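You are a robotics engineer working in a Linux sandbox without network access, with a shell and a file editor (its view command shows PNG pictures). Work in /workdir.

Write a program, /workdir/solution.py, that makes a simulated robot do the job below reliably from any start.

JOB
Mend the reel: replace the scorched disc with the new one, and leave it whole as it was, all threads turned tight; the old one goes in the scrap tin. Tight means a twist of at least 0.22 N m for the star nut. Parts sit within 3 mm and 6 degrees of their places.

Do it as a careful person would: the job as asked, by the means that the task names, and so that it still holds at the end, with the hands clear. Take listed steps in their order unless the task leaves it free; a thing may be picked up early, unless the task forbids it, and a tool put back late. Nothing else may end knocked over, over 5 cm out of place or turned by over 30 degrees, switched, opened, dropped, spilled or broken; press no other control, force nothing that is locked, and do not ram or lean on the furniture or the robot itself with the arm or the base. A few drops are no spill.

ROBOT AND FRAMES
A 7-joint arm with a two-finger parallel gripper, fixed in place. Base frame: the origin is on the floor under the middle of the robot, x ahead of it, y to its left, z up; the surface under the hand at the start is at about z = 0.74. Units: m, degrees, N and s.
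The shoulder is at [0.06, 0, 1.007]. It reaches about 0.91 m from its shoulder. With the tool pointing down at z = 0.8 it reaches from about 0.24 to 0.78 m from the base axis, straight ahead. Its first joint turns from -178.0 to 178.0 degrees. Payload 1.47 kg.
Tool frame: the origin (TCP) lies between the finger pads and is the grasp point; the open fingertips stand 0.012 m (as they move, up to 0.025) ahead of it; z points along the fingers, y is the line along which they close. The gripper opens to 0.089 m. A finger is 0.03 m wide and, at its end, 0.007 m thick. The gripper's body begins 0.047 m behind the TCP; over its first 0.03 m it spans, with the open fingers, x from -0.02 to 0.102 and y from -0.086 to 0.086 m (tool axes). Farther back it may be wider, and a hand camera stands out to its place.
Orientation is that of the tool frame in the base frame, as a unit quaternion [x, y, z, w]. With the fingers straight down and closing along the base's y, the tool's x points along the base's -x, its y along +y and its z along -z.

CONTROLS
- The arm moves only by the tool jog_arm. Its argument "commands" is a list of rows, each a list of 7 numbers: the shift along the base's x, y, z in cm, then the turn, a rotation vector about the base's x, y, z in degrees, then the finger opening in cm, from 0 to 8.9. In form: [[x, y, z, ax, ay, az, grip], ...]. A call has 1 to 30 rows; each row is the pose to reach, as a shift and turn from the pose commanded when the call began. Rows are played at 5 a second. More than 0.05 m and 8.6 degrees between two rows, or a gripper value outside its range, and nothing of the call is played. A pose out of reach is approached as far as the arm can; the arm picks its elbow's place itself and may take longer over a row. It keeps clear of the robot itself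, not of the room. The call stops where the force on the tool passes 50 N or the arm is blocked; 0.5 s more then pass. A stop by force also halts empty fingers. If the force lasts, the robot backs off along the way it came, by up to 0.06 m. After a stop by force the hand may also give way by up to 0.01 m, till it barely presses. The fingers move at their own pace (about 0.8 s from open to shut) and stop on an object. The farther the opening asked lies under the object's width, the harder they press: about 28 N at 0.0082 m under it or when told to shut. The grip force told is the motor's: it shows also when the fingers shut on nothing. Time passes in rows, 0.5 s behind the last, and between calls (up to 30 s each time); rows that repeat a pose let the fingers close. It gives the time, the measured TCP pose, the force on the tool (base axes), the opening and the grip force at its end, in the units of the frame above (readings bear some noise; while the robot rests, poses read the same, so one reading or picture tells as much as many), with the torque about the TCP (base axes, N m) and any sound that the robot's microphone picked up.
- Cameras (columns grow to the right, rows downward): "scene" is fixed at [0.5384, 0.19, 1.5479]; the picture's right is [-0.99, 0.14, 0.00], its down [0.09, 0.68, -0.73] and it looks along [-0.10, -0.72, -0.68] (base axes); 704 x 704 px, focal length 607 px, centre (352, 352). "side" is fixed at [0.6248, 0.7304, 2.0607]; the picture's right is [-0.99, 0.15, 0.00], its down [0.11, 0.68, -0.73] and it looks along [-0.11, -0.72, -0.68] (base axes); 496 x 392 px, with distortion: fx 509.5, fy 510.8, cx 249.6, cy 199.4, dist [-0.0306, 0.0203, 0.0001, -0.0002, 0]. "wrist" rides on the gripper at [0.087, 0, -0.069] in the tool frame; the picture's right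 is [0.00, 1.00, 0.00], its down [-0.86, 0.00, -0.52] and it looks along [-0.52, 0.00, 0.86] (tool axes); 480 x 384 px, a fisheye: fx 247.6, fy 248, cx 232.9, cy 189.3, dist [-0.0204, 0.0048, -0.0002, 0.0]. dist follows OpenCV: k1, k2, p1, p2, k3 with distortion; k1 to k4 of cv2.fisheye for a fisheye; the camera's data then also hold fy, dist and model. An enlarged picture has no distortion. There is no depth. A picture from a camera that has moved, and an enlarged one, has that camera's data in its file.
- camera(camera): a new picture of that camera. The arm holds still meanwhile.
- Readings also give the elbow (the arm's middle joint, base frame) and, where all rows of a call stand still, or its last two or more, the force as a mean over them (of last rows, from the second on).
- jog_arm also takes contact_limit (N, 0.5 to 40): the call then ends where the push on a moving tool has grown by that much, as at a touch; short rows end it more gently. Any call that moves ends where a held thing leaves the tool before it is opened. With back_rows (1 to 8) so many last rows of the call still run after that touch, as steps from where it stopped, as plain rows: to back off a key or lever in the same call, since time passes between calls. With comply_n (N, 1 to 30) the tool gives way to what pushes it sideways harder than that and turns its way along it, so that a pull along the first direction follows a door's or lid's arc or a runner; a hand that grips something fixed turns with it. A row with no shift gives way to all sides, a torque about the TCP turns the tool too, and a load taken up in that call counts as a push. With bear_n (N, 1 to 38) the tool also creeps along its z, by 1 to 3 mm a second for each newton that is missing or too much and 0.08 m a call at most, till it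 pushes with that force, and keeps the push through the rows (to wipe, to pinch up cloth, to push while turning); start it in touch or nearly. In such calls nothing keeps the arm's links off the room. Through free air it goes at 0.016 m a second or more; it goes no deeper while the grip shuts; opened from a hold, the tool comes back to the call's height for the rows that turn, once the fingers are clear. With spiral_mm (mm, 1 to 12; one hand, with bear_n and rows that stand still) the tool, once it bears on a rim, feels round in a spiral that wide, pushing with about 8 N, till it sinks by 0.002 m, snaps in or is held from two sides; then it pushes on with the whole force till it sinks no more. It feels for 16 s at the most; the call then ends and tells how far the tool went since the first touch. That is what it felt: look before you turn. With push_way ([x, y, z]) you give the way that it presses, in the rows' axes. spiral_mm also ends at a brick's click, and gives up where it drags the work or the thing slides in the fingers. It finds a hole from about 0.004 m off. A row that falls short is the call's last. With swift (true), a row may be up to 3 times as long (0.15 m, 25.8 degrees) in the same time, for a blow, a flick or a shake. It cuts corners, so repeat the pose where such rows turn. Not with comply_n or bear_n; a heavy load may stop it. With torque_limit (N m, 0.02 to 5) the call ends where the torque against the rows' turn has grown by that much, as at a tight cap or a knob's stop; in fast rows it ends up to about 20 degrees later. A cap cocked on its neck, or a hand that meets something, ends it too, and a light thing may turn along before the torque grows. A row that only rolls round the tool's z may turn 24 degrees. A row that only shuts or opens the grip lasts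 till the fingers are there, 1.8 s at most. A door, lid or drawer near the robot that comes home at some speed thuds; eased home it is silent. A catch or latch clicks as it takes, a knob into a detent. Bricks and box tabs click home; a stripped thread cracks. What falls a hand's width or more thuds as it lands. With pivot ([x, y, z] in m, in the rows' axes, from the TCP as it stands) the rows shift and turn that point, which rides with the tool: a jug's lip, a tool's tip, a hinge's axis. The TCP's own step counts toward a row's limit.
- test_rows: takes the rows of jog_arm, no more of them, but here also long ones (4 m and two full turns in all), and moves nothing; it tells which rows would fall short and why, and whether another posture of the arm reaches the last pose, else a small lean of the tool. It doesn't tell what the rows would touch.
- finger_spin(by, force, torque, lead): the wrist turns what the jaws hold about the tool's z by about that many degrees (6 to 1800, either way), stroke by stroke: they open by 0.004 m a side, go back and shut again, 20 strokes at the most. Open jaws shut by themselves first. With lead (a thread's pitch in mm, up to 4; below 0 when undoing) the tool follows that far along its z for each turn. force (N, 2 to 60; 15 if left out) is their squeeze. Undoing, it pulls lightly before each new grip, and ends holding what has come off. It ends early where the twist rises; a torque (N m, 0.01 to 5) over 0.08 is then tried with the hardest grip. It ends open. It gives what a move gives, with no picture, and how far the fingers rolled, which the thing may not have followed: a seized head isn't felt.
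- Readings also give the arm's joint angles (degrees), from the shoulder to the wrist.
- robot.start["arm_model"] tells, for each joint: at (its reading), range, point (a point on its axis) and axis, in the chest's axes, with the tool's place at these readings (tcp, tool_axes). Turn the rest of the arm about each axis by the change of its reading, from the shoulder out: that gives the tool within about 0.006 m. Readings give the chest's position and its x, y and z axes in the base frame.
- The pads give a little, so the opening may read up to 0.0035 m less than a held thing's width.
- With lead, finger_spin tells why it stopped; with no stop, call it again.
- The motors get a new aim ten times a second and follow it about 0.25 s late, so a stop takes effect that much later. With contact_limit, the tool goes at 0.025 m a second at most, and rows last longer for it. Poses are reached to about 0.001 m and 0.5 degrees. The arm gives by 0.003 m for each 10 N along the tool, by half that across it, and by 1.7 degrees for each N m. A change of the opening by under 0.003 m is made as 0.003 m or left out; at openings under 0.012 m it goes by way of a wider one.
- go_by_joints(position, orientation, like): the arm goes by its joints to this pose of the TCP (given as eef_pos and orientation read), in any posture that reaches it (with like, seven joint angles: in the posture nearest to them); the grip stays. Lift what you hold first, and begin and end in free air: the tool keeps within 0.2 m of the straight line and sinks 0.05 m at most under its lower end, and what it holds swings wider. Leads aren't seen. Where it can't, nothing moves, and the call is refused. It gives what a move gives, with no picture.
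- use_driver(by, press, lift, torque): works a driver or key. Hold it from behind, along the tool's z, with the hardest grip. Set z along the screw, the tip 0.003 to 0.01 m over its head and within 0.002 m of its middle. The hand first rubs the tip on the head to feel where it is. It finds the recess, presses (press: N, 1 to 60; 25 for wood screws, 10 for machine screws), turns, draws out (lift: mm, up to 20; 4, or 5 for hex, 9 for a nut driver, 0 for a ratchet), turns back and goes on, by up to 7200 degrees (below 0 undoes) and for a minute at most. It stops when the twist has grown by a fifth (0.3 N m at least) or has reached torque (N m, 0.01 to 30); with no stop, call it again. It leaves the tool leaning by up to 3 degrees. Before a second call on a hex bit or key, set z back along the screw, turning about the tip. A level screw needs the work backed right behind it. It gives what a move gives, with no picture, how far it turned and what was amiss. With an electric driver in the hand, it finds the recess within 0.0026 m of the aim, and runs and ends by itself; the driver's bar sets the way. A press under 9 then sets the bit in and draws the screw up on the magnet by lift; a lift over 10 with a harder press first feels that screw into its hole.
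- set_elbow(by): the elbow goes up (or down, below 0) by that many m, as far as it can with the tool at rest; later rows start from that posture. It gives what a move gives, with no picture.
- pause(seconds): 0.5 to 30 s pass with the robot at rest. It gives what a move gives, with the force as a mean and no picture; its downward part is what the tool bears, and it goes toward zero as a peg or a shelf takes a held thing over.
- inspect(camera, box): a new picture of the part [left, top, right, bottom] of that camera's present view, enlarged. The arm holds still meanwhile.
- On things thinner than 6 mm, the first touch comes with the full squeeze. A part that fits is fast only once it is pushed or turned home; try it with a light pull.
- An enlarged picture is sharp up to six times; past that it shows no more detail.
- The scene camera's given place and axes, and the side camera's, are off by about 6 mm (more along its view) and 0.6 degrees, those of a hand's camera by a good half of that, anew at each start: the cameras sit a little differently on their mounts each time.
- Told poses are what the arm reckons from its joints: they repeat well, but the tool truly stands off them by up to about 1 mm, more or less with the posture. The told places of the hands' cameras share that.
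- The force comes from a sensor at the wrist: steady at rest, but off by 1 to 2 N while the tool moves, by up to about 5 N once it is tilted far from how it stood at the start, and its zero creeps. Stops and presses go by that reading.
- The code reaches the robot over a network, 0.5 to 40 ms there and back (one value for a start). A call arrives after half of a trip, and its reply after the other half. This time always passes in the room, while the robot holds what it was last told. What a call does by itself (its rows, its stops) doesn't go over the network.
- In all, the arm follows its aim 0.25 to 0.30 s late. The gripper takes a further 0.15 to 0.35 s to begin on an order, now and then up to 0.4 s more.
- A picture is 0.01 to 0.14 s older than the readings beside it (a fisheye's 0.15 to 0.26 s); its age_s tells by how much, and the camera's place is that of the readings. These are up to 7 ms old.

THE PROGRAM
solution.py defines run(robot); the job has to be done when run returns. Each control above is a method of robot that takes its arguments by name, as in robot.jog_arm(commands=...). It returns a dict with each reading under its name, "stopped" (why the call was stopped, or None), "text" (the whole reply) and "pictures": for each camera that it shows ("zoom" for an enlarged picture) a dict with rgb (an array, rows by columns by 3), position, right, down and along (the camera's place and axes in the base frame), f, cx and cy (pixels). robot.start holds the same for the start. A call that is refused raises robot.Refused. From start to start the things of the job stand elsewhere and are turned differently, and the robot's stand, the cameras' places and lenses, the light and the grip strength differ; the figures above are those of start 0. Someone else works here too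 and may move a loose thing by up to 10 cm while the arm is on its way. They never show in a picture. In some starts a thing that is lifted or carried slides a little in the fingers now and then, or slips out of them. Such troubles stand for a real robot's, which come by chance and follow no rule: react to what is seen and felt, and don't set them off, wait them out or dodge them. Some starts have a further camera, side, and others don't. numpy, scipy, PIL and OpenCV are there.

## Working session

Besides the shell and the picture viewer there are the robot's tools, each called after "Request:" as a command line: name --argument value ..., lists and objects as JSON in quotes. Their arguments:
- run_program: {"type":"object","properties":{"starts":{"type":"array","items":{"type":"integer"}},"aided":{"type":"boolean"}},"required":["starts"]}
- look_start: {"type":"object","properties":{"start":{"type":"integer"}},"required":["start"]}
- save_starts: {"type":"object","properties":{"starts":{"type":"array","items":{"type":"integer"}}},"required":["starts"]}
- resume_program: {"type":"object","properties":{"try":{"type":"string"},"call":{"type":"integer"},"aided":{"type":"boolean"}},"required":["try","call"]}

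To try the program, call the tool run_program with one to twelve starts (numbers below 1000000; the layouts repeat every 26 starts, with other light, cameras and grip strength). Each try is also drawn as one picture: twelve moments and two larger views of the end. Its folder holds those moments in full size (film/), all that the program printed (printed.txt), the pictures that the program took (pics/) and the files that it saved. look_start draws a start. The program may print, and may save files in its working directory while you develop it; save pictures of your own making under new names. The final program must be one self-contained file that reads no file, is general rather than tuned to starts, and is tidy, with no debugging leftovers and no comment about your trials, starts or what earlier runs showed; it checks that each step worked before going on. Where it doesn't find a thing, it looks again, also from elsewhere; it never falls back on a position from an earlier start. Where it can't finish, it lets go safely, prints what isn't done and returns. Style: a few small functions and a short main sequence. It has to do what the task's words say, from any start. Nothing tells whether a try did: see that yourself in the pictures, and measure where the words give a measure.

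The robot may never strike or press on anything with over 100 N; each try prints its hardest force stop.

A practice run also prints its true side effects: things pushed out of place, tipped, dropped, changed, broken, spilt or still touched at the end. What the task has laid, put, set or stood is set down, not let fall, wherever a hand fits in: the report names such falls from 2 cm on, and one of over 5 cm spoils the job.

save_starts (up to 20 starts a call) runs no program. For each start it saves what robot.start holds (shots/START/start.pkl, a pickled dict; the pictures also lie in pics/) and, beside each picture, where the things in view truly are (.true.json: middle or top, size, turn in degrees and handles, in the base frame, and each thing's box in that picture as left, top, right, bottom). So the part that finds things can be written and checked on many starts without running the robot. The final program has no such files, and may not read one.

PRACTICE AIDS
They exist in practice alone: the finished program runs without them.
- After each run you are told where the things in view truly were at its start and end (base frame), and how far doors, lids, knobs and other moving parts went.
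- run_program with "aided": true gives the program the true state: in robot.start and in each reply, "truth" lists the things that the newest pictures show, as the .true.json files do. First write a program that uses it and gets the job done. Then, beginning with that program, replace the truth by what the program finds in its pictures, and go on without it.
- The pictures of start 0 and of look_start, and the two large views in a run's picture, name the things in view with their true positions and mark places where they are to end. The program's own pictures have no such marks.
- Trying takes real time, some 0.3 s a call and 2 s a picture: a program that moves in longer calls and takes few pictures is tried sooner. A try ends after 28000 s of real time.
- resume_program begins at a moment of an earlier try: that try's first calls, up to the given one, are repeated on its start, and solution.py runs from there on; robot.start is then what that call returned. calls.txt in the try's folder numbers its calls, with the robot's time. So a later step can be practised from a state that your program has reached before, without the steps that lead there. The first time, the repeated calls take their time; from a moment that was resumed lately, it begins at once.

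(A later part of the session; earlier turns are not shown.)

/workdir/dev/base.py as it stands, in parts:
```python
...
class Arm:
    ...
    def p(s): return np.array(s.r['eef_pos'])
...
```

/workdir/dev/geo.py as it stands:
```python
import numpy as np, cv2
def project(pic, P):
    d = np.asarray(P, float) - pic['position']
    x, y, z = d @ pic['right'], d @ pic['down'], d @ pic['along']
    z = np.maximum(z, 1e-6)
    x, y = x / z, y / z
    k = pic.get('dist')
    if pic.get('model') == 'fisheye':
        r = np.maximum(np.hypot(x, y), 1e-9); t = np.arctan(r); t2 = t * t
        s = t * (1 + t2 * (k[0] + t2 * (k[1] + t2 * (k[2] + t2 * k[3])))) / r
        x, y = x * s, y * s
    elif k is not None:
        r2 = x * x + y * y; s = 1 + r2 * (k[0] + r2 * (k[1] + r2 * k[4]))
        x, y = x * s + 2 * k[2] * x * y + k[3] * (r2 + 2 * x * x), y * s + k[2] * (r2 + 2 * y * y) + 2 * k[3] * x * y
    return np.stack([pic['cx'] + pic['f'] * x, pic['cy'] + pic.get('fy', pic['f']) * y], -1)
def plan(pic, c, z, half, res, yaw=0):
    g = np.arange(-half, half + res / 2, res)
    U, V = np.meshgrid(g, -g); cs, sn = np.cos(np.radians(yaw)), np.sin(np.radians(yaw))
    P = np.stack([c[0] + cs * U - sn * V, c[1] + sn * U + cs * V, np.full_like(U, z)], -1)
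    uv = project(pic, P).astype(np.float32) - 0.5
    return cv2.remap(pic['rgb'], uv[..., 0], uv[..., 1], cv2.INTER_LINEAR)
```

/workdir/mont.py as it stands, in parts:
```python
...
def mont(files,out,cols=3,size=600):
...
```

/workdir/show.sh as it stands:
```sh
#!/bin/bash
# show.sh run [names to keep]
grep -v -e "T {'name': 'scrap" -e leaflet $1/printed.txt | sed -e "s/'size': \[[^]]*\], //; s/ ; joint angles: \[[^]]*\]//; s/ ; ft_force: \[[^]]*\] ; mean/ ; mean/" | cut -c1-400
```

```bash
cd /workdir; R=runs/012_start2; ./show.sh $R | grep -e "star nut" -e jog_arm | cut -c1-230 | sed -e "s/jog_arm {} | //; s/eef_pos[^;]*;//"
```

```text
1 yaw 134.5 t: 558.0 ;  mean force: [0.19, -0.22, 0.54] ; torque: [0.05, 0.17, 0.07] ; opening: 0.0387 ; grasp_force: 22.1
      T {'name': 'star nut', 'centre': [0.66, 0.2, 0.849], 'yaw': 134.0, 'tilt': 0, 'foot_top_z': [0.841, 0.857]}
3 yaw 130.3 t: 559.4 ;  mean force: [0.29, -0.18, 0.57] ; torque: [0.07, -0.09, 0.17] ; opening: 0.0387 ; grasp_force: 22.1
4 yaw 126.6 t: 560.7 ;  mean force: [0.77, -0.24, 0.41] ; torque: [0.0, 0.0, 0.21] ; opening: 0.0387 ; grasp_force: 22.0
5 yaw 122.6 t: 562.3 ;  mean force: [0.06, -0.26, 0.43] ; torque: [0.01, 0.2, 0.16] ; opening: 0.0393 ; grasp_force: 22.4
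      T {'name': 'star nut', 'centre': [0.66, 0.2, 0.849], 'yaw': 123.0, 'tilt': 0, 'foot_top_z': [0.841, 0.857]}
7 yaw 118.7 t: 563.9 ;  mean force: [-0.17, -0.5, 0.49] ; torque: [0.06, -0.31, 0.32] ; opening: 0.0393 ; grasp_force: 22.1
8 yaw 114.7 t: 565.4 ;  mean force: [0.18, -0.75, 0.46] ; torque: [-0.02, -0.02, 0.29] ; opening: 0.0393 ; grasp_force: 22.5
9 yaw 110.7 t: 567.0 ;  mean force: [0.4, 0.32, 0.24] ; torque: [-0.09, 0.27, 0.32] ; opening: 0.0393 ; grasp_force: 22.3
      T {'name': 'star nut', 'centre': [0.66, 0.2, 0.849], 'yaw': 112.0, 'tilt': 0, 'foot_top_z': [0.841, 0.857]}
11 yaw 106.8 t: 568.4 ;  mean force: [0.21, -0.7, -0.22] ; torque: [0.07, -0.2, 0.53] ; opening: 0.0393 ; grasp_force: 22.5
12 yaw 102.8 t: 570.1 ;  mean force: [-0.21, -0.8, 0.1] ; torque: [0.0, -0.3, 0.42] ; opening: 0.0395 ; grasp_force: 23.8
13 yaw 99.1 t: 571.5 ;  mean force: [-0.05, -1.12, 0.15] ; torque: [0.06, 0.14, 0.42] ; opening: 0.0405 ; grasp_force: 25.7
      T {'name': 'star nut', 'centre': [0.66, 0.2, 0.849], 'yaw': 105.0, 'tilt': 0, 'foot_top_z': [0.841, 0.857]}
15 yaw 95.1 t: 573.1 ;  mean force: [-0.07, -0.83, -0.37] ; torque: [-0.03, -0.15, 0.7] ; opening: 0.0413 ; grasp_force: 28.2
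16 yaw 91.3 t: 574.4 ;  mean force: [-0.42, -1.29, 0.17] ; torque: [-0.02, -0.23, 0.72] ; opening: 0.0415 ; grasp_force: 27.6
17 yaw 86.8 t: 576.8 ;  mean force: [0.06, -0.65, 0.1] ; torque: [-0.07, -0.34, 0.36] ; opening: 0.0425 ; grasp_force: 28.6
      T {'name': 'star nut', 'centre': [0.66, 0.2, 0.849], 'yaw': 103.0, 'tilt': 0, 'foot_top_z': [0.841, 0.857]}
19 yaw 83.1 t: 578.4 ;  mean force: [2.11, 0.84, -1.39] ; torque: [0.12, 0.18, 0.47] ; opening: 0.0432 ; grasp_force: 28.0
20 yaw 78.7 t: 579.9 ;  mean force: [0.72, 0.07, -0.96] ; torque: [0.03, 0.19, 0.3] ; opening: 0.0435 ; grasp_force: 28.1
21 yaw 74.9 t: 581.5 ;  mean force: [0.27, -0.69, -1.49] ; torque: [0.04, -0.17, 0.37] ; opening: 0.0435 ; grasp_force: 27.4
      T {'name': 'star nut', 'centre': [0.66, 0.2, 0.849], 'yaw': 102.0, 'tilt': 0, 'foot_top_z': [0.841, 0.857]}
23 yaw 70.6 t: 583.2 ;  mean force: [-0.19, -0.15, -1.51] ; torque: [-0.03, -0.25, 0.12] ; opening: 0.044 ; grasp_force: 28.4
24 yaw 66.5 t: 584.8 ;  mean force: [-0.36, -0.72, -1.74] ; torque: [0.02, -0.15, 0.13] ; opening: 0.0435 ; grasp_force: 27.7
25 yaw 62.4 t: 586.1 ;  mean force: [-0.56, -0.68, -1.61] ; torque: [0.09, 0.04, 0.07] ; opening: 0.0432 ; grasp_force: 27.7
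      T {'name': 'star nut', 'centre': [0.66, 0.2, 0.849], 'yaw': 101.0, 'tilt': 0, 'foot_top_z': [0.841, 0.857]}
27 yaw 58.2 t: 587.5 ;  mean force: [-0.46, -0.8, -1.44] ; torque: [0.0, -0.16, 0.02] ; opening: 0.0428 ; grasp_force: 28.6
28 yaw 54.0 t: 589.1 ;  mean force: [-0.19, 0.08, -1.32] ; torque: [0.03, 0.15, -0.05] ; opening: 0.042 ; grasp_force: 28.1
29 yaw 50.1 t: 590.4 ;  mean force: [-0.63, 0.13, -1.39] ; torque: [-0.02, -0.21, -0.19] ; opening: 0.0408 ; grasp_force: 27.1
      T {'name': 'star nut', 'centre': [0.66, 0.2, 0.849], 'yaw': 101.0, 'tilt': 0, 'foot_top_z': [0.841, 0.857]}
31 yaw 46.1 t: 591.8 ;  mean force: [-0.24, -0.46, -0.2] ; torque: [0.05, -0.03, -0.06] ; opening: 0.04 ; grasp_force: 24.6
32 yaw 42.7 t: 593.4 ;  mean force: [0.41, -0.6, -0.35] ; torque: [0.07, -0.17, 0.16] ; opening: 0.0393 ; grasp_force: 22.3
33 yaw 39.3 t: 595.0 ;  mean force: [-0.19, -0.71, -0.24] ; torque: [-0.11, -0.08, 0.55] ; opening: 0.0395 ; grasp_force: 23.1
      T {'name': 'star nut', 'centre': [0.66, 0.2, 0.849], 'yaw': 101.0, 'tilt': 0, 'foot_top_z': [0.841, 0.857]}
35 yaw 34.9 t: 596.6 ;  mean force: [1.81, -1.11, -0.05] ; torque: [0.11, -0.08, 0.38] ; opening: 0.0405 ; grasp_force: 25.6
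36 yaw 31.2 t: 597.9 ;  mean force: [0.99, -1.23, 0.18] ; torque: [-0.15, -0.02, 0.62] ; opening: 0.0413 ; grasp_force: 28.1
37 yaw 27.3 t: 599.5 ;  mean force: [0.96, -1.1, -0.04] ; torque: [0.04, -0.04, 0.65] ; opening: 0.042 ; grasp_force: 27.6
      T {'name': 'star nut', 'centre': [0.66, 0.2, 0.849], 'yaw': 100.0, 'tilt': 0, 'foot_top_z': [0.841, 0.857]}
39 yaw 22.8 t: 601.6 ;  mean force: [0.47, -0.6, -0.65] ; torque: [-0.13, -0.03, 0.52] ; opening: 0.0428 ; grasp_force: 28.1
40 yaw 18.9 t: 603.0 ;  mean force: [0.11, -0.76, -3.57] ; torque: [-0.1, -0.07, 0.38] ; opening: 0.0432 ; grasp_force: 28.2
```

```bash
cd /workdir; cat > dev/m1.py <<'EOF'
import sys; sys.path.insert(0,'dev'); sys.path.insert(0,'.')
from geo import *; from mont import mont
import pickle
from scipy.spatial.transform import Rotation as Rot
from scipy.optimize import least_squares
np.set_printoptions(precision=4,suppress=True,linewidth=200)
L=[]
for r in ('004','005','006','008','010','011'):
    for i,e in enumerate(pickle.load(open(f'runs/{r}_start2/log.pkl','rb'))):
        e['id']=f'{r}:{i}'; L.append(e)
for e in L[:6]:
    print(e['id'],e['p'],{k:v for k,v in e['pic'].items() if k!='rgb'})
ims=[]
for e in L[:8]:
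    if 'model' in e['pic'] and e['p'][2]<0.8: continue
    im=plan(e['pic'],[0.66,0.2],0.857,0.03,0.0001)[...,::-1].copy()
    cv2.drawMarker(im,(300,300),(0,255,0),0,600); ims.append(im)
for e in L:
  if e['id'] in('005:0','005:1'):
    im=plan(e['pic'],[0.66,0.2],0.857 if e['id']=='005:0' else 0.8583,0.03,0.0001)[...,::-1].copy()
    cv2.drawMarker(im,(300,300),(0,255,0),0,600); ims.append(im)
mont(ims,'pics/a.png',3,601)
EOF
python3 dev/m1.py
```

```text
004:0 [0.6588 0.2005 0.9187] {'position': array([0.6588, 0.1145, 0.9877]), 'right': array([-1.    ,  0.0005,  0.0042]), 'down': array([0.0026, 0.8588, 0.5123]), 'along': array([-0.0033,  0.5123, -0.8588]), 'f': 247.6, 'cx': 232.9, 'cy': 189.3, 'fy': 248.0, 'dist': array([-0.0204,  0.0048, -0.0002,  0.    ]), 'model': 'fisheye', 'age_s': 0.175}
004:1 [0.6588 0.2005 0.9187] {'position': array([0.6588, 0.1145, 0.9877]), 'right': array([-1.    ,  0.0004,  0.0041]), 'down': array([0.0025, 0.8588, 0.5123]), 'along': array([-0.0033,  0.5123, -0.8588]), 'f': 571.2, 'cx': 218.7, 'cy': 151.6, 'age_s': 0.171}
004:2 [0.6601 0.2003 0.8814] {'position': array([0.6591, 0.1137, 0.9498]), 'right': array([-1.    ,  0.0094, -0.0008]), 'down': array([0.0077, 0.8549, 0.5188]), 'along': array([ 0.0055,  0.5188, -0.8549]), 'f': 247.6, 'cx': 232.9, 'cy': 189.3, 'fy': 248.0, 'dist': array([-0.0204,  0.0048, -0.0002,  0.    ]), 'model': 'fisheye', 'age_s': 0.157}
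004:3 [0.6601 0.2003 0.8814] {'position': array([0.6591, 0.1137, 0.9498]), 'right': array([-1.    ,  0.0094, -0.0008]), 'down': array([0.0077, 0.8549, 0.5188]), 'along': array([ 0.0056,  0.5188, -0.8549]), 'f': 481.8, 'cx': 233.8, 'cy': 43.8, 'age_s': 0.177}
004:4 [0.5003 0.0995 0.7756] {'position': array([0.4995, 0.013 , 0.8443]), 'right': array([-1.    ,  0.0079, -0.0005]), 'down': array([0.0065, 0.8583, 0.5131]), 'along': array([ 0.0045,  0.513 , -0.8583]), 'f': 247.6, 'cx': 232.9, 'cy': 189.3, 'fy': 248.0, 'dist': array([-0.0204,  0.0048, -0.0002,  0.    ]), 'model': 'fisheye', 'age_s': 0.173}
004:5 [0.5011 0.1004 0.7758] {'position': array([0.501 , 0.0141, 0.8443]), 'right': array([-1.    , -0.0001,  0.0042]), 'down': array([0.0021, 0.8559, 0.5172]), 'along': array([-0.0037,  0.5172, -0.8559]), 'f': 247.6, 'cx': 232.9, 'cy': 189.3, 'fy': 248.0, 'dist': array([-0.0204,  0.0048, -0.0002,  0.    ]), 'model': 'fisheye', 'age_s': 0.166}
```

View /workdir/pics/a.png

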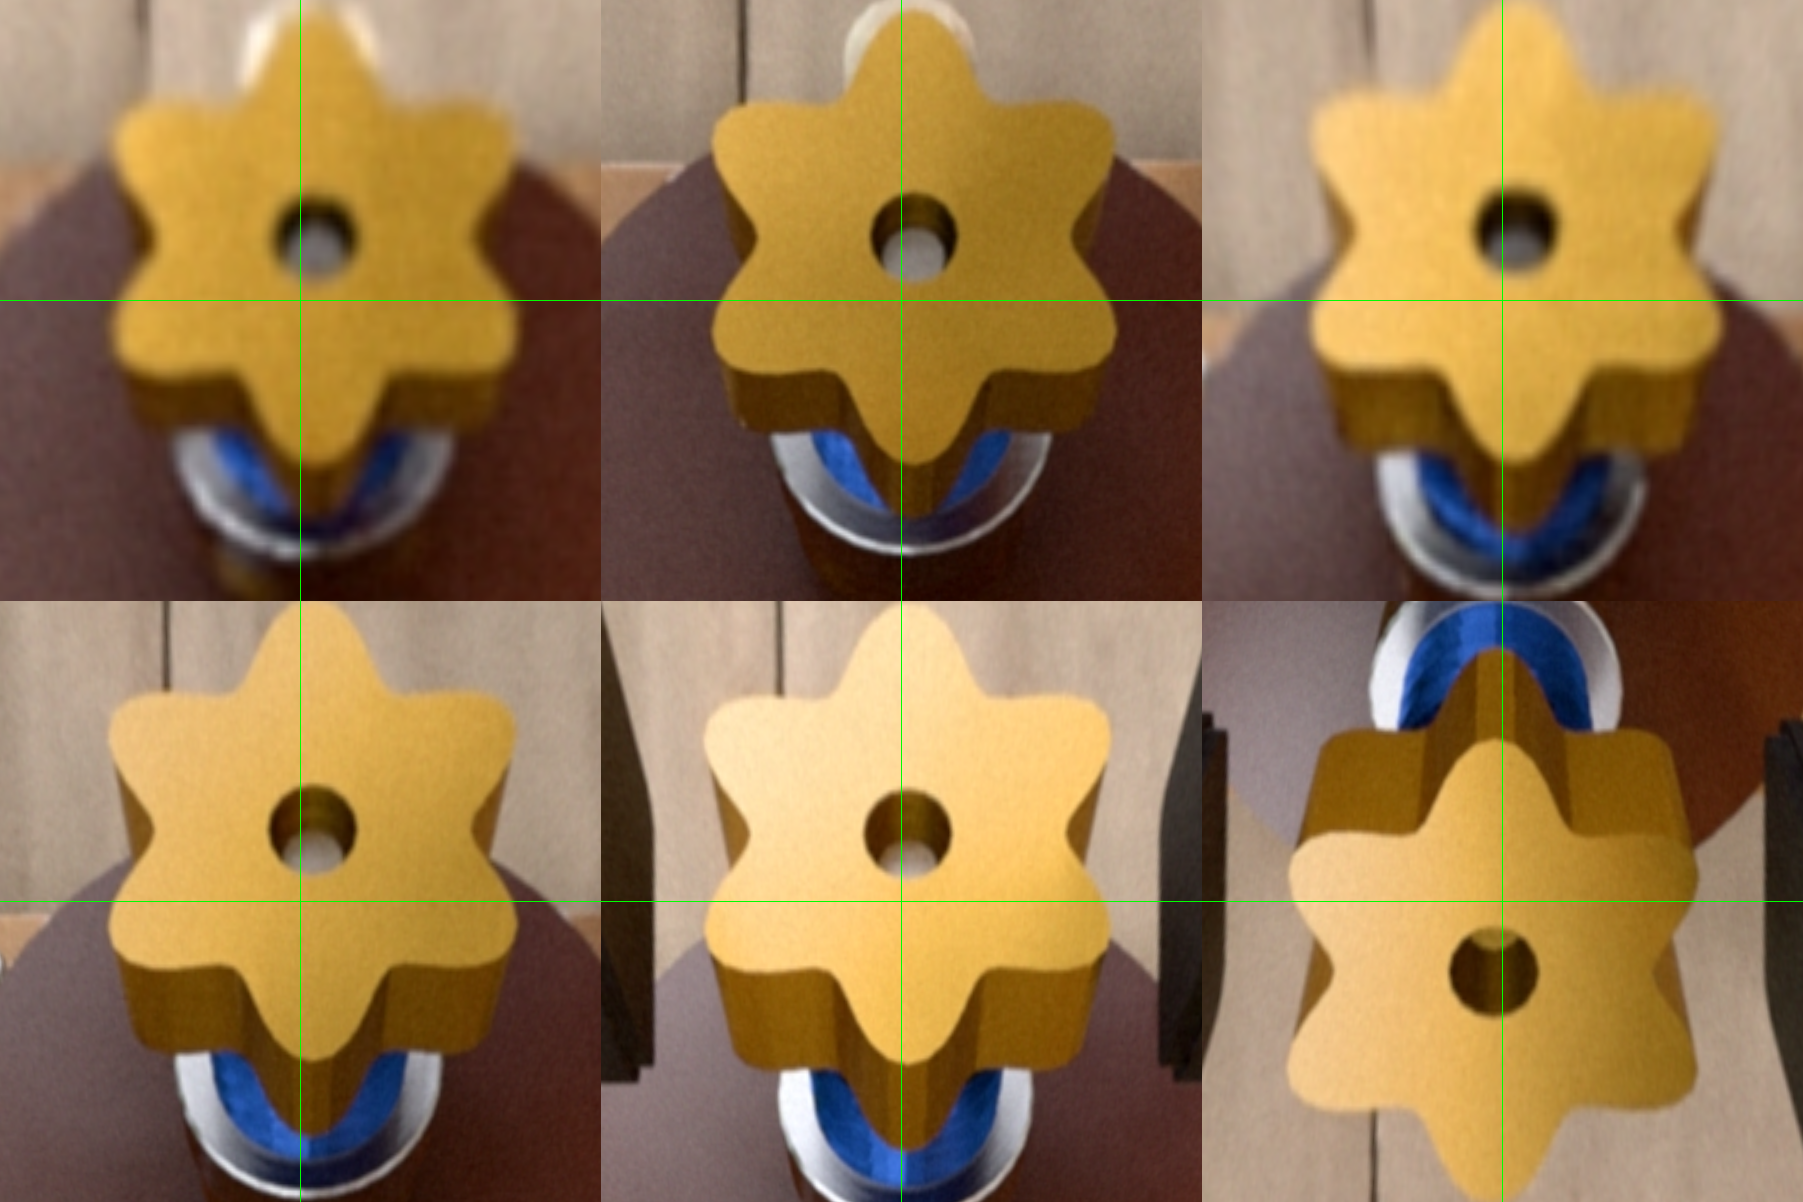

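```bash
cd /workdir; cat > dev/m2.py <<'EOF'
exec(open('dev/m1.py').read().split('for e in L[:6]')[0])
D={e['id']:e for e in L}
def profile(pic,c,z,r0,r1,n=360):
    th=np.radians(np.arange(n)*360/n); rr=np.arange(r0,r1,0.00005)
    P=np.stack([c[0]+np.cos(th)[:,None]*rr,c[1]+np.sin(th)[:,None]*rr,np.full((n,len(rr)),z)],-1)
    uv=project(pic,P).astype(np.float32)-0.5
    im=cv2.remap(pic['rgb'].astype(np.float32),uv[...,0],uv[...,1],cv2.INTER_LINEAR)
    im=cv2.GaussianBlur(im,(0,0),sigmaX=3,sigmaY=0.5)
    g=np.linalg.norm(np.gradient(im,axis=1),axis=2)
    return th,rr,g,im
def holec(pic,c,z):
    c=np.array(c,float)
    for it in range(4):
        th,rr,g,im=profile(pic,c,z,0.002,0.007)
        r=rr[g.argmax(1)]
        A=np.stack([np.cos(th),np.sin(th),np.ones_like(th)],1)
        s=least_squares(lambda s:A@s-r,[0,0,0.004],loss='soft_l1',f_scale=0.0001).x
        c+=s[:2]
    return c,s[2]
obs=[]
for k,z,c0 in [('004:1',.857,[.6612,.2062]),('004:3',.857,[.6612,.207]),('005:0',.857,[.6605,.2068]),('005:1',.8583,[.659,.193]),('005:2',.8595,[.659,.193]),('006:3',.865,[.661,.207]),('006:4',.865,[.655,.195]),('006:5',.865,[.666,.198]),('006:7',.865,[.667,.2])]:
    e=D[k]; c,r=holec(e['pic'],c0,z); print(k,c,r,Rot.from_quat(e['q']).inv().apply([*(c-[.66,.2]),0]), e['p'][2]-z)
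    obs.append((e,project(e['pic'],[*c,z]),z))
def fix(e,x):
    R=Rot.from_quat(e['q']); p=dict(e['pic']); W=R*Rot.from_rotvec(x[3:6])*R.inv()
    p['position']=p['position']+R.apply(x[:3])
    for k in('right','down','along'): p[k]=W.apply(p[k])
    return p
def res(x):
    o=[(project(fix(e,x),[x[6],x[7],z])-uv)/e['pic']['f']*0.11/0.0002 for e,uv,z in obs]
    return np.concatenate(o+[x[:3]/0.004,x[3:6]/0.006])
s=least_squares(res,[0]*6+[.66,.2],x_scale=0.001); print(s.x, s.fun)
pickle.dump(s.x,open('dev/cal2.pkl','wb'))
e=D['005:0']; p=fix(e,s.x); c,r=holec(p,s.x[6:],.857); print(c,r)
th,rr,g,im=profile(p,c,.857,0.013,0.024)
r=rr[g.argmax(1)]; print((np.median(np.roll(r,-30).reshape(6,60),0)*1000).round(2))
ims=[]
for k,c,z,h in [('008:5',[.66,.2],.8415,.02),('008:6',None,0,0),('008:7',[.5,.18],.754,.02),('008:8',[.5,.18],.754,.02),('008:13',[.5,.2595],.75,.02),('008:14',[.5,.2595],.75,.02),('008:19',[.5,.38],.784,.02),('008:20',[.5,.38],.784,.06),('010:0',[.777,.052],.75,.03),('008:21',[.66,.2],.791,.03),('008:21',[.66,.2],.854,.01),('004:0',[.66,.2],.76,.12),('004:1',[.66,.2],.83,.06)]:
    if c is None: continue
    im=plan(fix(D[k],s.x),c,z,h,h/300)[...,::-1].copy()
    cv2.drawMarker(im,(300,300),(0,255,0),0,600); cv2.putText(im,f'{k} z={z} half={h}',(3,14),0,0.6,(0,255,0),1); ims.append(im)
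mont(ims,'pics/a.png',3,601)
EOF
python3 dev/m2.py
```

```text
004:1 [0.6612 0.2063] 0.004390583251127215 [-0.0063 -0.0012 -0.    ] 0.06169999999999998
004:3 [0.6612 0.2071] 0.004415468505994661 [-0.0071 -0.0012  0.    ] 0.024399999999999977
005:0 [0.6606 0.2068] 0.004377547741993501 [-0.0068 -0.0006  0.    ] 0.010500000000000065
005:1 [0.6591 0.193 ] 0.004435356176453713 [-0.0071 -0.0008  0.0001] 0.01090000000000002
005:2 [0.6591 0.1929] 0.004402952833652035 [-0.0071 -0.001   0.0001] 0.01100000000000001
006:3 [0.6609 0.2068] 0.004411976147639974 [-0.0068 -0.0011  0.    ] 0.012299999999999978
006:4 [0.6548 0.1966] 0.004421837604774333 [-0.0061 -0.0012 -0.0001] 0.013399999999999967
006:5 [0.6663 0.1972] 0.004419786315219872 [-0.0069 -0.0008  0.0001] 0.01639999999999997
006:7 [0.6666 0.1995] 0.004433436039231 [-0.0066 -0.0006  0.0001] 0.01980000000000004
[ 0.0046  0.0006  0.0015 -0.0034  0.0022 -0.0002  0.66    0.2002] [ 0.3753 -0.0035  0.7712 -1.2563 -1.5131  0.8924 -0.3945 -0.9484  0.2376 -1.2263  0.692   0.8357  0.7874  1.1768  0.2032 -0.3573 -1.0031  0.7627  1.1593  0.1549  0.3767 -0.5703  0.3712 -0.0412]
[0.6597 0.1999] 0.004276179631523827
[22.47 22.45 22.35 22.27 22.15 22.07 21.82 21.57 21.25 21.02 20.85 20.37 20.02 19.7  19.37 19.02 18.7  18.32 17.97 17.65 17.27 17.   16.72 16.42 16.17 15.95 15.77 15.67 15.6  15.5  15.45 15.5  15.6
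 15.7  15.8  15.92 16.17 16.42 17.22 17.37 17.25 17.55 17.9  18.25 18.65 19.1  19.35 19.67 20.05 20.37 20.7  21.   21.25 21.52 21.8  22.05 22.15 22.22 22.3  22.4 ]
```

View /workdir/pics/a.png

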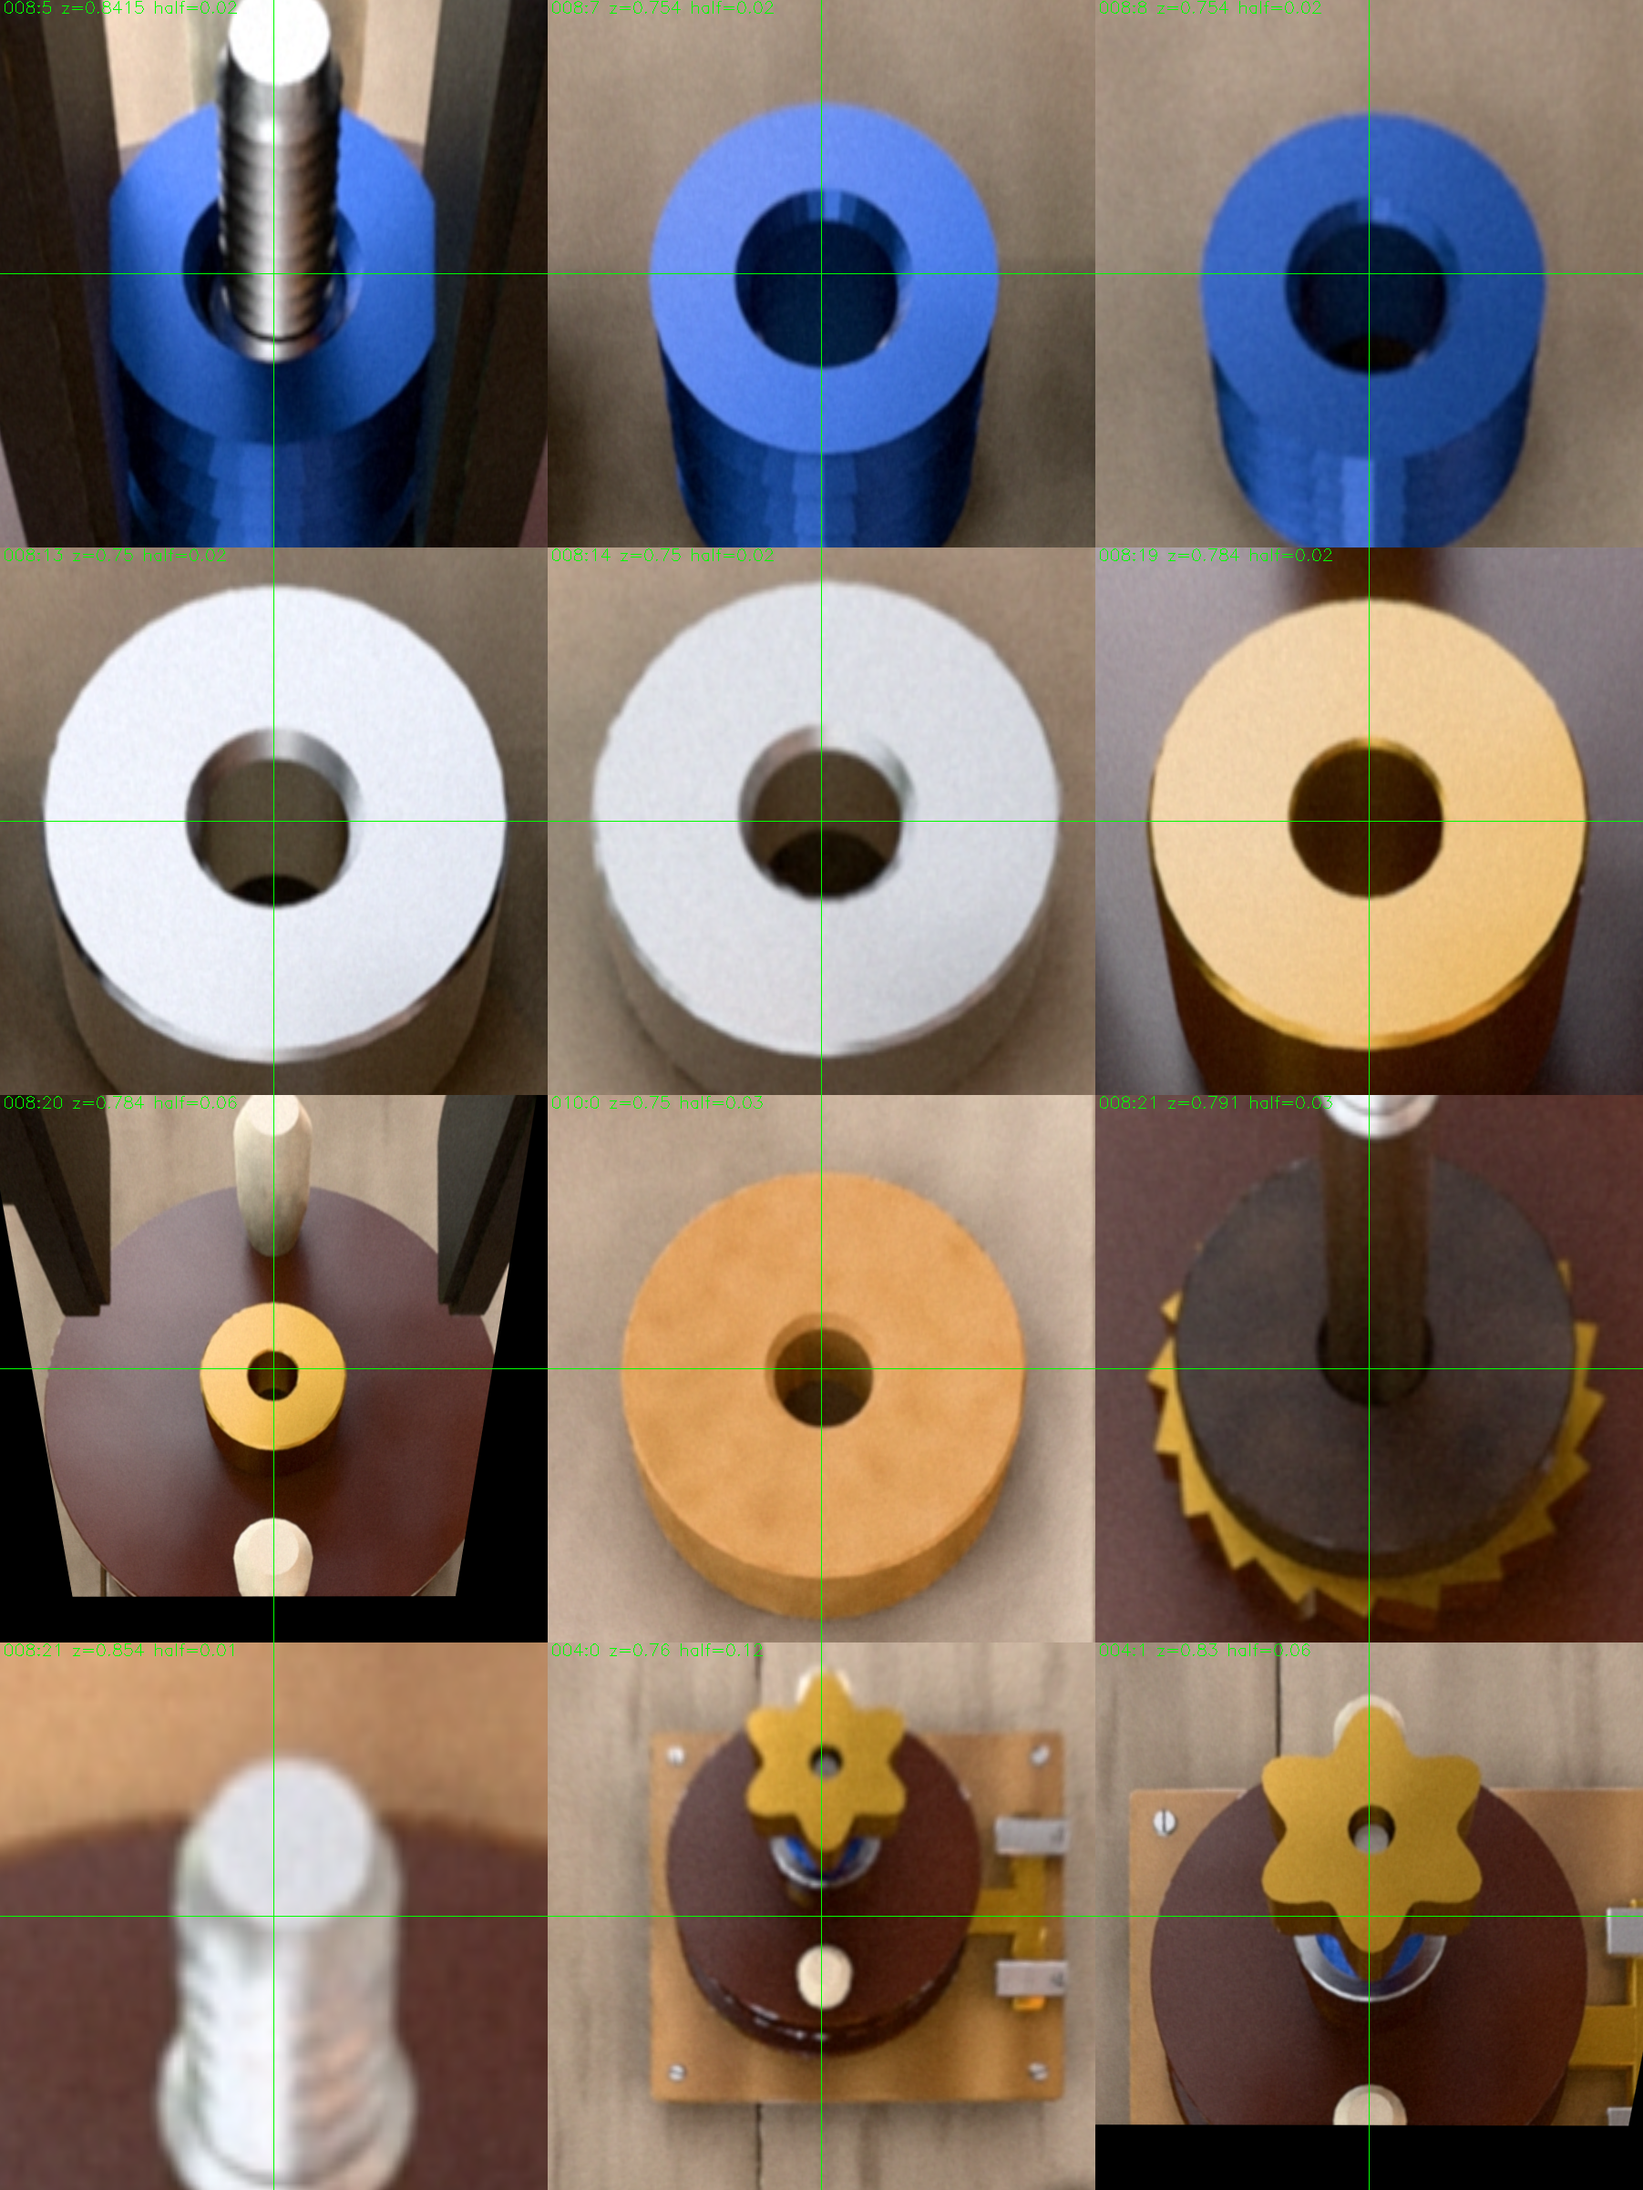

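```bash
cd /workdir; python3 -c "
import json,numpy as np
for i in range(26):
    T={}
    for c in ('scene','side','wrist'):
        for x in json.load(open(f'shots/{i}/pics/000_{c}.true.json'))['things']: T[x['name']]=x
    c=np.array(T['reel spool']['centre'][:2]); b=np.radians(T['reel spool']['yaw']+90)
    M=np.array([[np.cos(b),np.sin(b)],[-np.sin(b),np.cos(b)]])
    d=np.array(T['new disc']['centre'][:2]); t=np.array(T['scrap']['top'][:2])
    s=f\"{i} disc {(M@(d-c)).round(3)} r={np.hypot(*(d-[.06,0])):.3f} tin {(M@(t-c)).round(3)} r={np.hypot(*(t-[.06,0])):.3f} d-t {np.hypot(*(d-t)):.3f}\"
    if 'leaflet' in T:
        l=T['leaflet']; a=np.radians(l['yaw']); N=np.array([[np.cos(a),np.sin(a)],[-np.sin(a),np.cos(a)]])
        f=lambda p: np.hypot(*np.maximum(abs(N@(p-l['centre'][:2]))-[.21,.0965],0))
        s+=f' leaflet: disc {f(d):.3f} tin {f(t):.3f} reel {f(c):.3f}'
    print(s,[k for k in T if k not in ('new disc','reel spool','thrust collar','spring pack','star nut','scrap','scrap tin','leaflet')])
"
```

```text
0 disc [-0.046 -0.129] r=0.576 tin [ 0.124 -0.239] r=0.764 d-t 0.203 []
1 disc [-0.047 -0.203] r=0.553 tin [ 0.057 -0.226] r=0.658 d-t 0.107 []
2 disc [ 0.117 -0.148] r=0.719 tin [ 0.002 -0.296] r=0.610 d-t 0.187 []
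3 disc [-0.022 -0.183] r=0.590 tin [ 0.104 -0.272] r=0.705 d-t 0.154 []
4 disc [ 0.004 -0.142] r=0.614 tin [ 0.005 -0.335] r=0.611 d-t 0.193 []
5 disc [ 0.046 -0.185] r=0.646 tin [ 0.052 -0.33 ] r=0.665 d-t 0.145 []
6 disc [ 0.057 -0.204] r=0.682 tin [-0.095 -0.218] r=0.530 d-t 0.153 []
7 disc [-0.063 -0.209] r=0.545 tin [ 0.062 -0.274] r=0.663 d-t 0.141 []
8 disc [-0.096 -0.187] r=0.504 tin [ 0.022 -0.224] r=0.622 d-t 0.124 []
9 disc [-0.022 -0.203] r=0.597 tin [ 0.085 -0.338] r=0.725 d-t 0.172 []
10 disc [-0.167 -0.156] r=0.435 tin [ 0.09  -0.217] r=0.690 d-t 0.264 []
11 disc [-0.097 -0.155] r=0.530 tin [ 0.04  -0.238] r=0.683 d-t 0.161 []
12 disc [-0.136 -0.092] r=0.473 tin [-0.012 -0.244] r=0.637 d-t 0.196 []
13 disc [-0.037 -0.175] r=0.590 tin [-0.028 -0.336] r=0.572 d-t 0.161 []
14 disc [ 0.024 -0.148] r=0.682 tin [-0.165 -0.129] r=0.500 d-t 0.190 []
15 disc [ 0.003 -0.135] r=0.606 tin [ 0.062 -0.266] r=0.665 d-t 0.144 []
16 disc [ 0.075 -0.197] r=0.675 tin [ 0.003 -0.339] r=0.619 d-t 0.159 []
17 disc [-0.094 -0.221] r=0.512 tin [ 0.093 -0.339] r=0.694 d-t 0.221 []
18 disc [-0.01  -0.212] r=0.590 tin [ 0.055 -0.343] r=0.670 d-t 0.146 []
19 disc [-0.153 -0.133] r=0.448 tin [-0.018 -0.257] r=0.603 d-t 0.183 []
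20 disc [ 0.031 -0.147] r=0.633 tin [-0.135 -0.172] r=0.471 d-t 0.168 []
21 disc [-0.024 -0.306] r=0.579 tin [ 0.07  -0.186] r=0.673 d-t 0.152 []
22 disc [ 0.031 -0.137] r=0.641 tin [ 0.008 -0.317] r=0.612 d-t 0.181 []
23 disc [-0.14 -0.14] r=0.485 tin [ 0.03  -0.197] r=0.663 d-t 0.180 []
24 disc [-0.158 -0.204] r=0.465 tin [ 0.033 -0.207] r=0.649 d-t 0.191 []
25 disc [ 0.057 -0.157] r=0.672 tin [ 0.044 -0.348] r=0.646 d-t 0.191 []
```

```bash
cd /workdir && ls && cat dev/base.py && cat dev/geo.py && cat dev/e9.py && ls runs && cat show.sh
```

```text
dev
mont.py
pics
runs
shots
show.sh
solution.py
start0
import numpy as np, cv2, pickle
from scipy.spatial.transform import Rotation as Rot

def down(yaw):
    """tool pointing down with its x axis at this heading (deg)"""
    return Rot.from_euler('z', yaw - 180, degrees=True) * Rot.from_quat([0, 1, 0, 0])

def tip(o):
    return 0.012 + np.sqrt(0.055**2 - (o / 2 - 0.009)**2) - 0.04204

class Arm:
    def __init__(s, robot):
        s.robot = robot; s.r = robot.start; s.grip = s.r['opening']; s.n = 0; s.log=[]; s.sync()
    def sync(s): s.cp, s.cR = s.p, s.R
    @property
    def p(s): return np.array(s.r['eef_pos'])
    @property
    def R(s): return Rot.from_quat(s.r['orientation'])
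    def call(s, name, **k):
        r = getattr(s.robot, name)(**k); s.n += 1
        if 'eef_pos' in r: s.r = r
        if name not in ('inspect', 'camera'):
            yaw = np.degrees(np.arctan2(*s.R.as_matrix()[1::-1, 0]))
            print(s.n, name, {a: b for a, b in k.items() if a not in ('commands','orientation')}, '| yaw %.1f' % yaw, ' ; '.join(l for l in r['text'].split('\n') if not l.startswith(('chest', 'elbow', 'orient', 'joints allow'))).replace('the commanded pose now lies on the row\'s line, as far along as the tool got','ONLINE'))
        return r
    def joints(s, p, R, like=None):
        k = {} if like is None else dict(like=like)
        s.call('go_by_joints', position=[float(x) for x in p], orientation=[float(x) for x in R.as_quat()], **k)
        s.cp, s.cR = np.array(p, float), R
    def move(s, p=None, R=None, grip=None, step=0.04, hold=0, turn=8, **k):
        if grip is not None: s.grip = grip
        d = np.zeros(3) if p is None else np.array(p) - s.cp
        w = np.zeros(3) if R is None else (R * s.cR.inv()).as_rotvec(degrees=True)
        n = int(max(1, np.ceil(np.linalg.norm(d) / step), np.ceil(np.linalg.norm(w) / turn)))
        n = min(n, 30 - hold)
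        rows = [[*(100 * d * i / n), *(w * i / n), 100 * min(s.grip,0.089)] for i in range(1, n + 1)]
        rows += [rows[-1]] * hold
        r = s.call('jog_arm', commands=[[float(x) for x in r] for r in rows], **k)
        f = 1
        if r['stopped'] or 'stopped' in r['text']:
            print('   STOPPED', r['stopped'])
            f = np.clip((s.p - s.cp) @ d / (d @ d), 0, 1) if d @ d > 1e-8 else np.clip((s.R*s.cR.inv()).as_rotvec(degrees=True) @ w / (w @ w + 1e-9), 0, 1)
        s.cp = s.cp + f * d; s.cR = Rot.from_rotvec(f * w, degrees=True) * s.cR
        if 'bear_n' in k or 'comply_n' in k or 'out of reach' in r['text']: s.sync()
        print('     cmd', s.cp.round(4), 'err mm', ((s.p - s.cp) * 1000).round(1), 'deg', (s.R*s.cR.inv()).as_rotvec(degrees=True).round(2))
        return r
    def by(s, d, **k): return s.move(s.cp + np.array(d), **k)
    def shot(s, cam='wrist', box=None, tag=''):
        r = s.call('camera', camera=cam) if box is None else s.call('inspect', camera=cam, box=box)
        pic = r['pictures'][cam if box is None else 'zoom']
        s.log.append(dict(pic=pic, p=s.p, q=s.R.as_quat(), n=s.n, opening=s.r['opening'], truth=r.get('truth'), tag=tag, cam=cam))
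        return pic
    def truth(s):
        for t in s.log[-1]['truth'] or []: print('      T', t)
    def save(s): pickle.dump(s.log, open('log.pkl', 'wb'))
import numpy as np, cv2
def project(pic, P):
    d = np.asarray(P, float) - pic['position']
    x, y, z = d @ pic['right'], d @ pic['down'], d @ pic['along']
    z = np.maximum(z, 1e-6)
    x, y = x / z, y / z
    k = pic.get('dist')
    if pic.get('model') == 'fisheye':
        r = np.maximum(np.hypot(x, y), 1e-9); t = np.arctan(r); t2 = t * t
        s = t * (1 + t2 * (k[0] + t2 * (k[1] + t2 * (k[2] + t2 * k[3])))) / r
        x, y = x * s, y * s
    elif k is not None:
        r2 = x * x + y * y; s = 1 + r2 * (k[0] + r2 * (k[1] + r2 * k[4]))
        x, y = x * s + 2 * k[2] * x * y + k[3] * (r2 + 2 * x * x), y * s + k[2] * (r2 + 2 * y * y) + 2 * k[3] * x * y
    return np.stack([pic['cx'] + pic['f'] * x, pic['cy'] + pic.get('fy', pic['f']) * y], -1)
def plan(pic, c, z, half, res, yaw=0):
    g = np.arange(-half, half + res / 2, res)
    U, V = np.meshgrid(g, -g); cs, sn = np.cos(np.radians(yaw)), np.sin(np.radians(yaw))
    P = np.stack([c[0] + cs * U - sn * V, c[1] + sn * U + cs * V, np.full_like(U, z)], -1)
    uv = project(pic, P).astype(np.float32) - 0.5
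    return cv2.remap(pic['rgb'], uv[..., 0], uv[..., 1], cv2.INTER_LINEAR)
def Rz(d): return Rot.from_euler('z', d, degrees=True)
BOX=[170,190,300,320]
def run(robot):
    a = Arm(robot); a.grip = 0.0
    for i in range(30):
        r = a.move(None, Rz(-4)*a.cR, turn=2, hold=2)
        if i%3==0: a.shot(box=BOX); a.truth()
        if r['torque'][2] > 1.0 or r['torque'][2]<-1: break
    a.save()
003_start2
004_start2
005_start2
006_start2
007_start2
008_start2
009_start2
010_start2
011_start2
012_start2
#!/bin/bash
# show.sh run [names to keep]
grep -v -e "T {'name': 'scrap" -e leaflet $1/printed.txt | sed -e "s/'size': \[[^]]*\], //; s/ ; joint angles: \[[^]]*\]//; s/ ; ft_force: \[[^]]*\] ; mean/ ; mean/" | cut -c1-400
```

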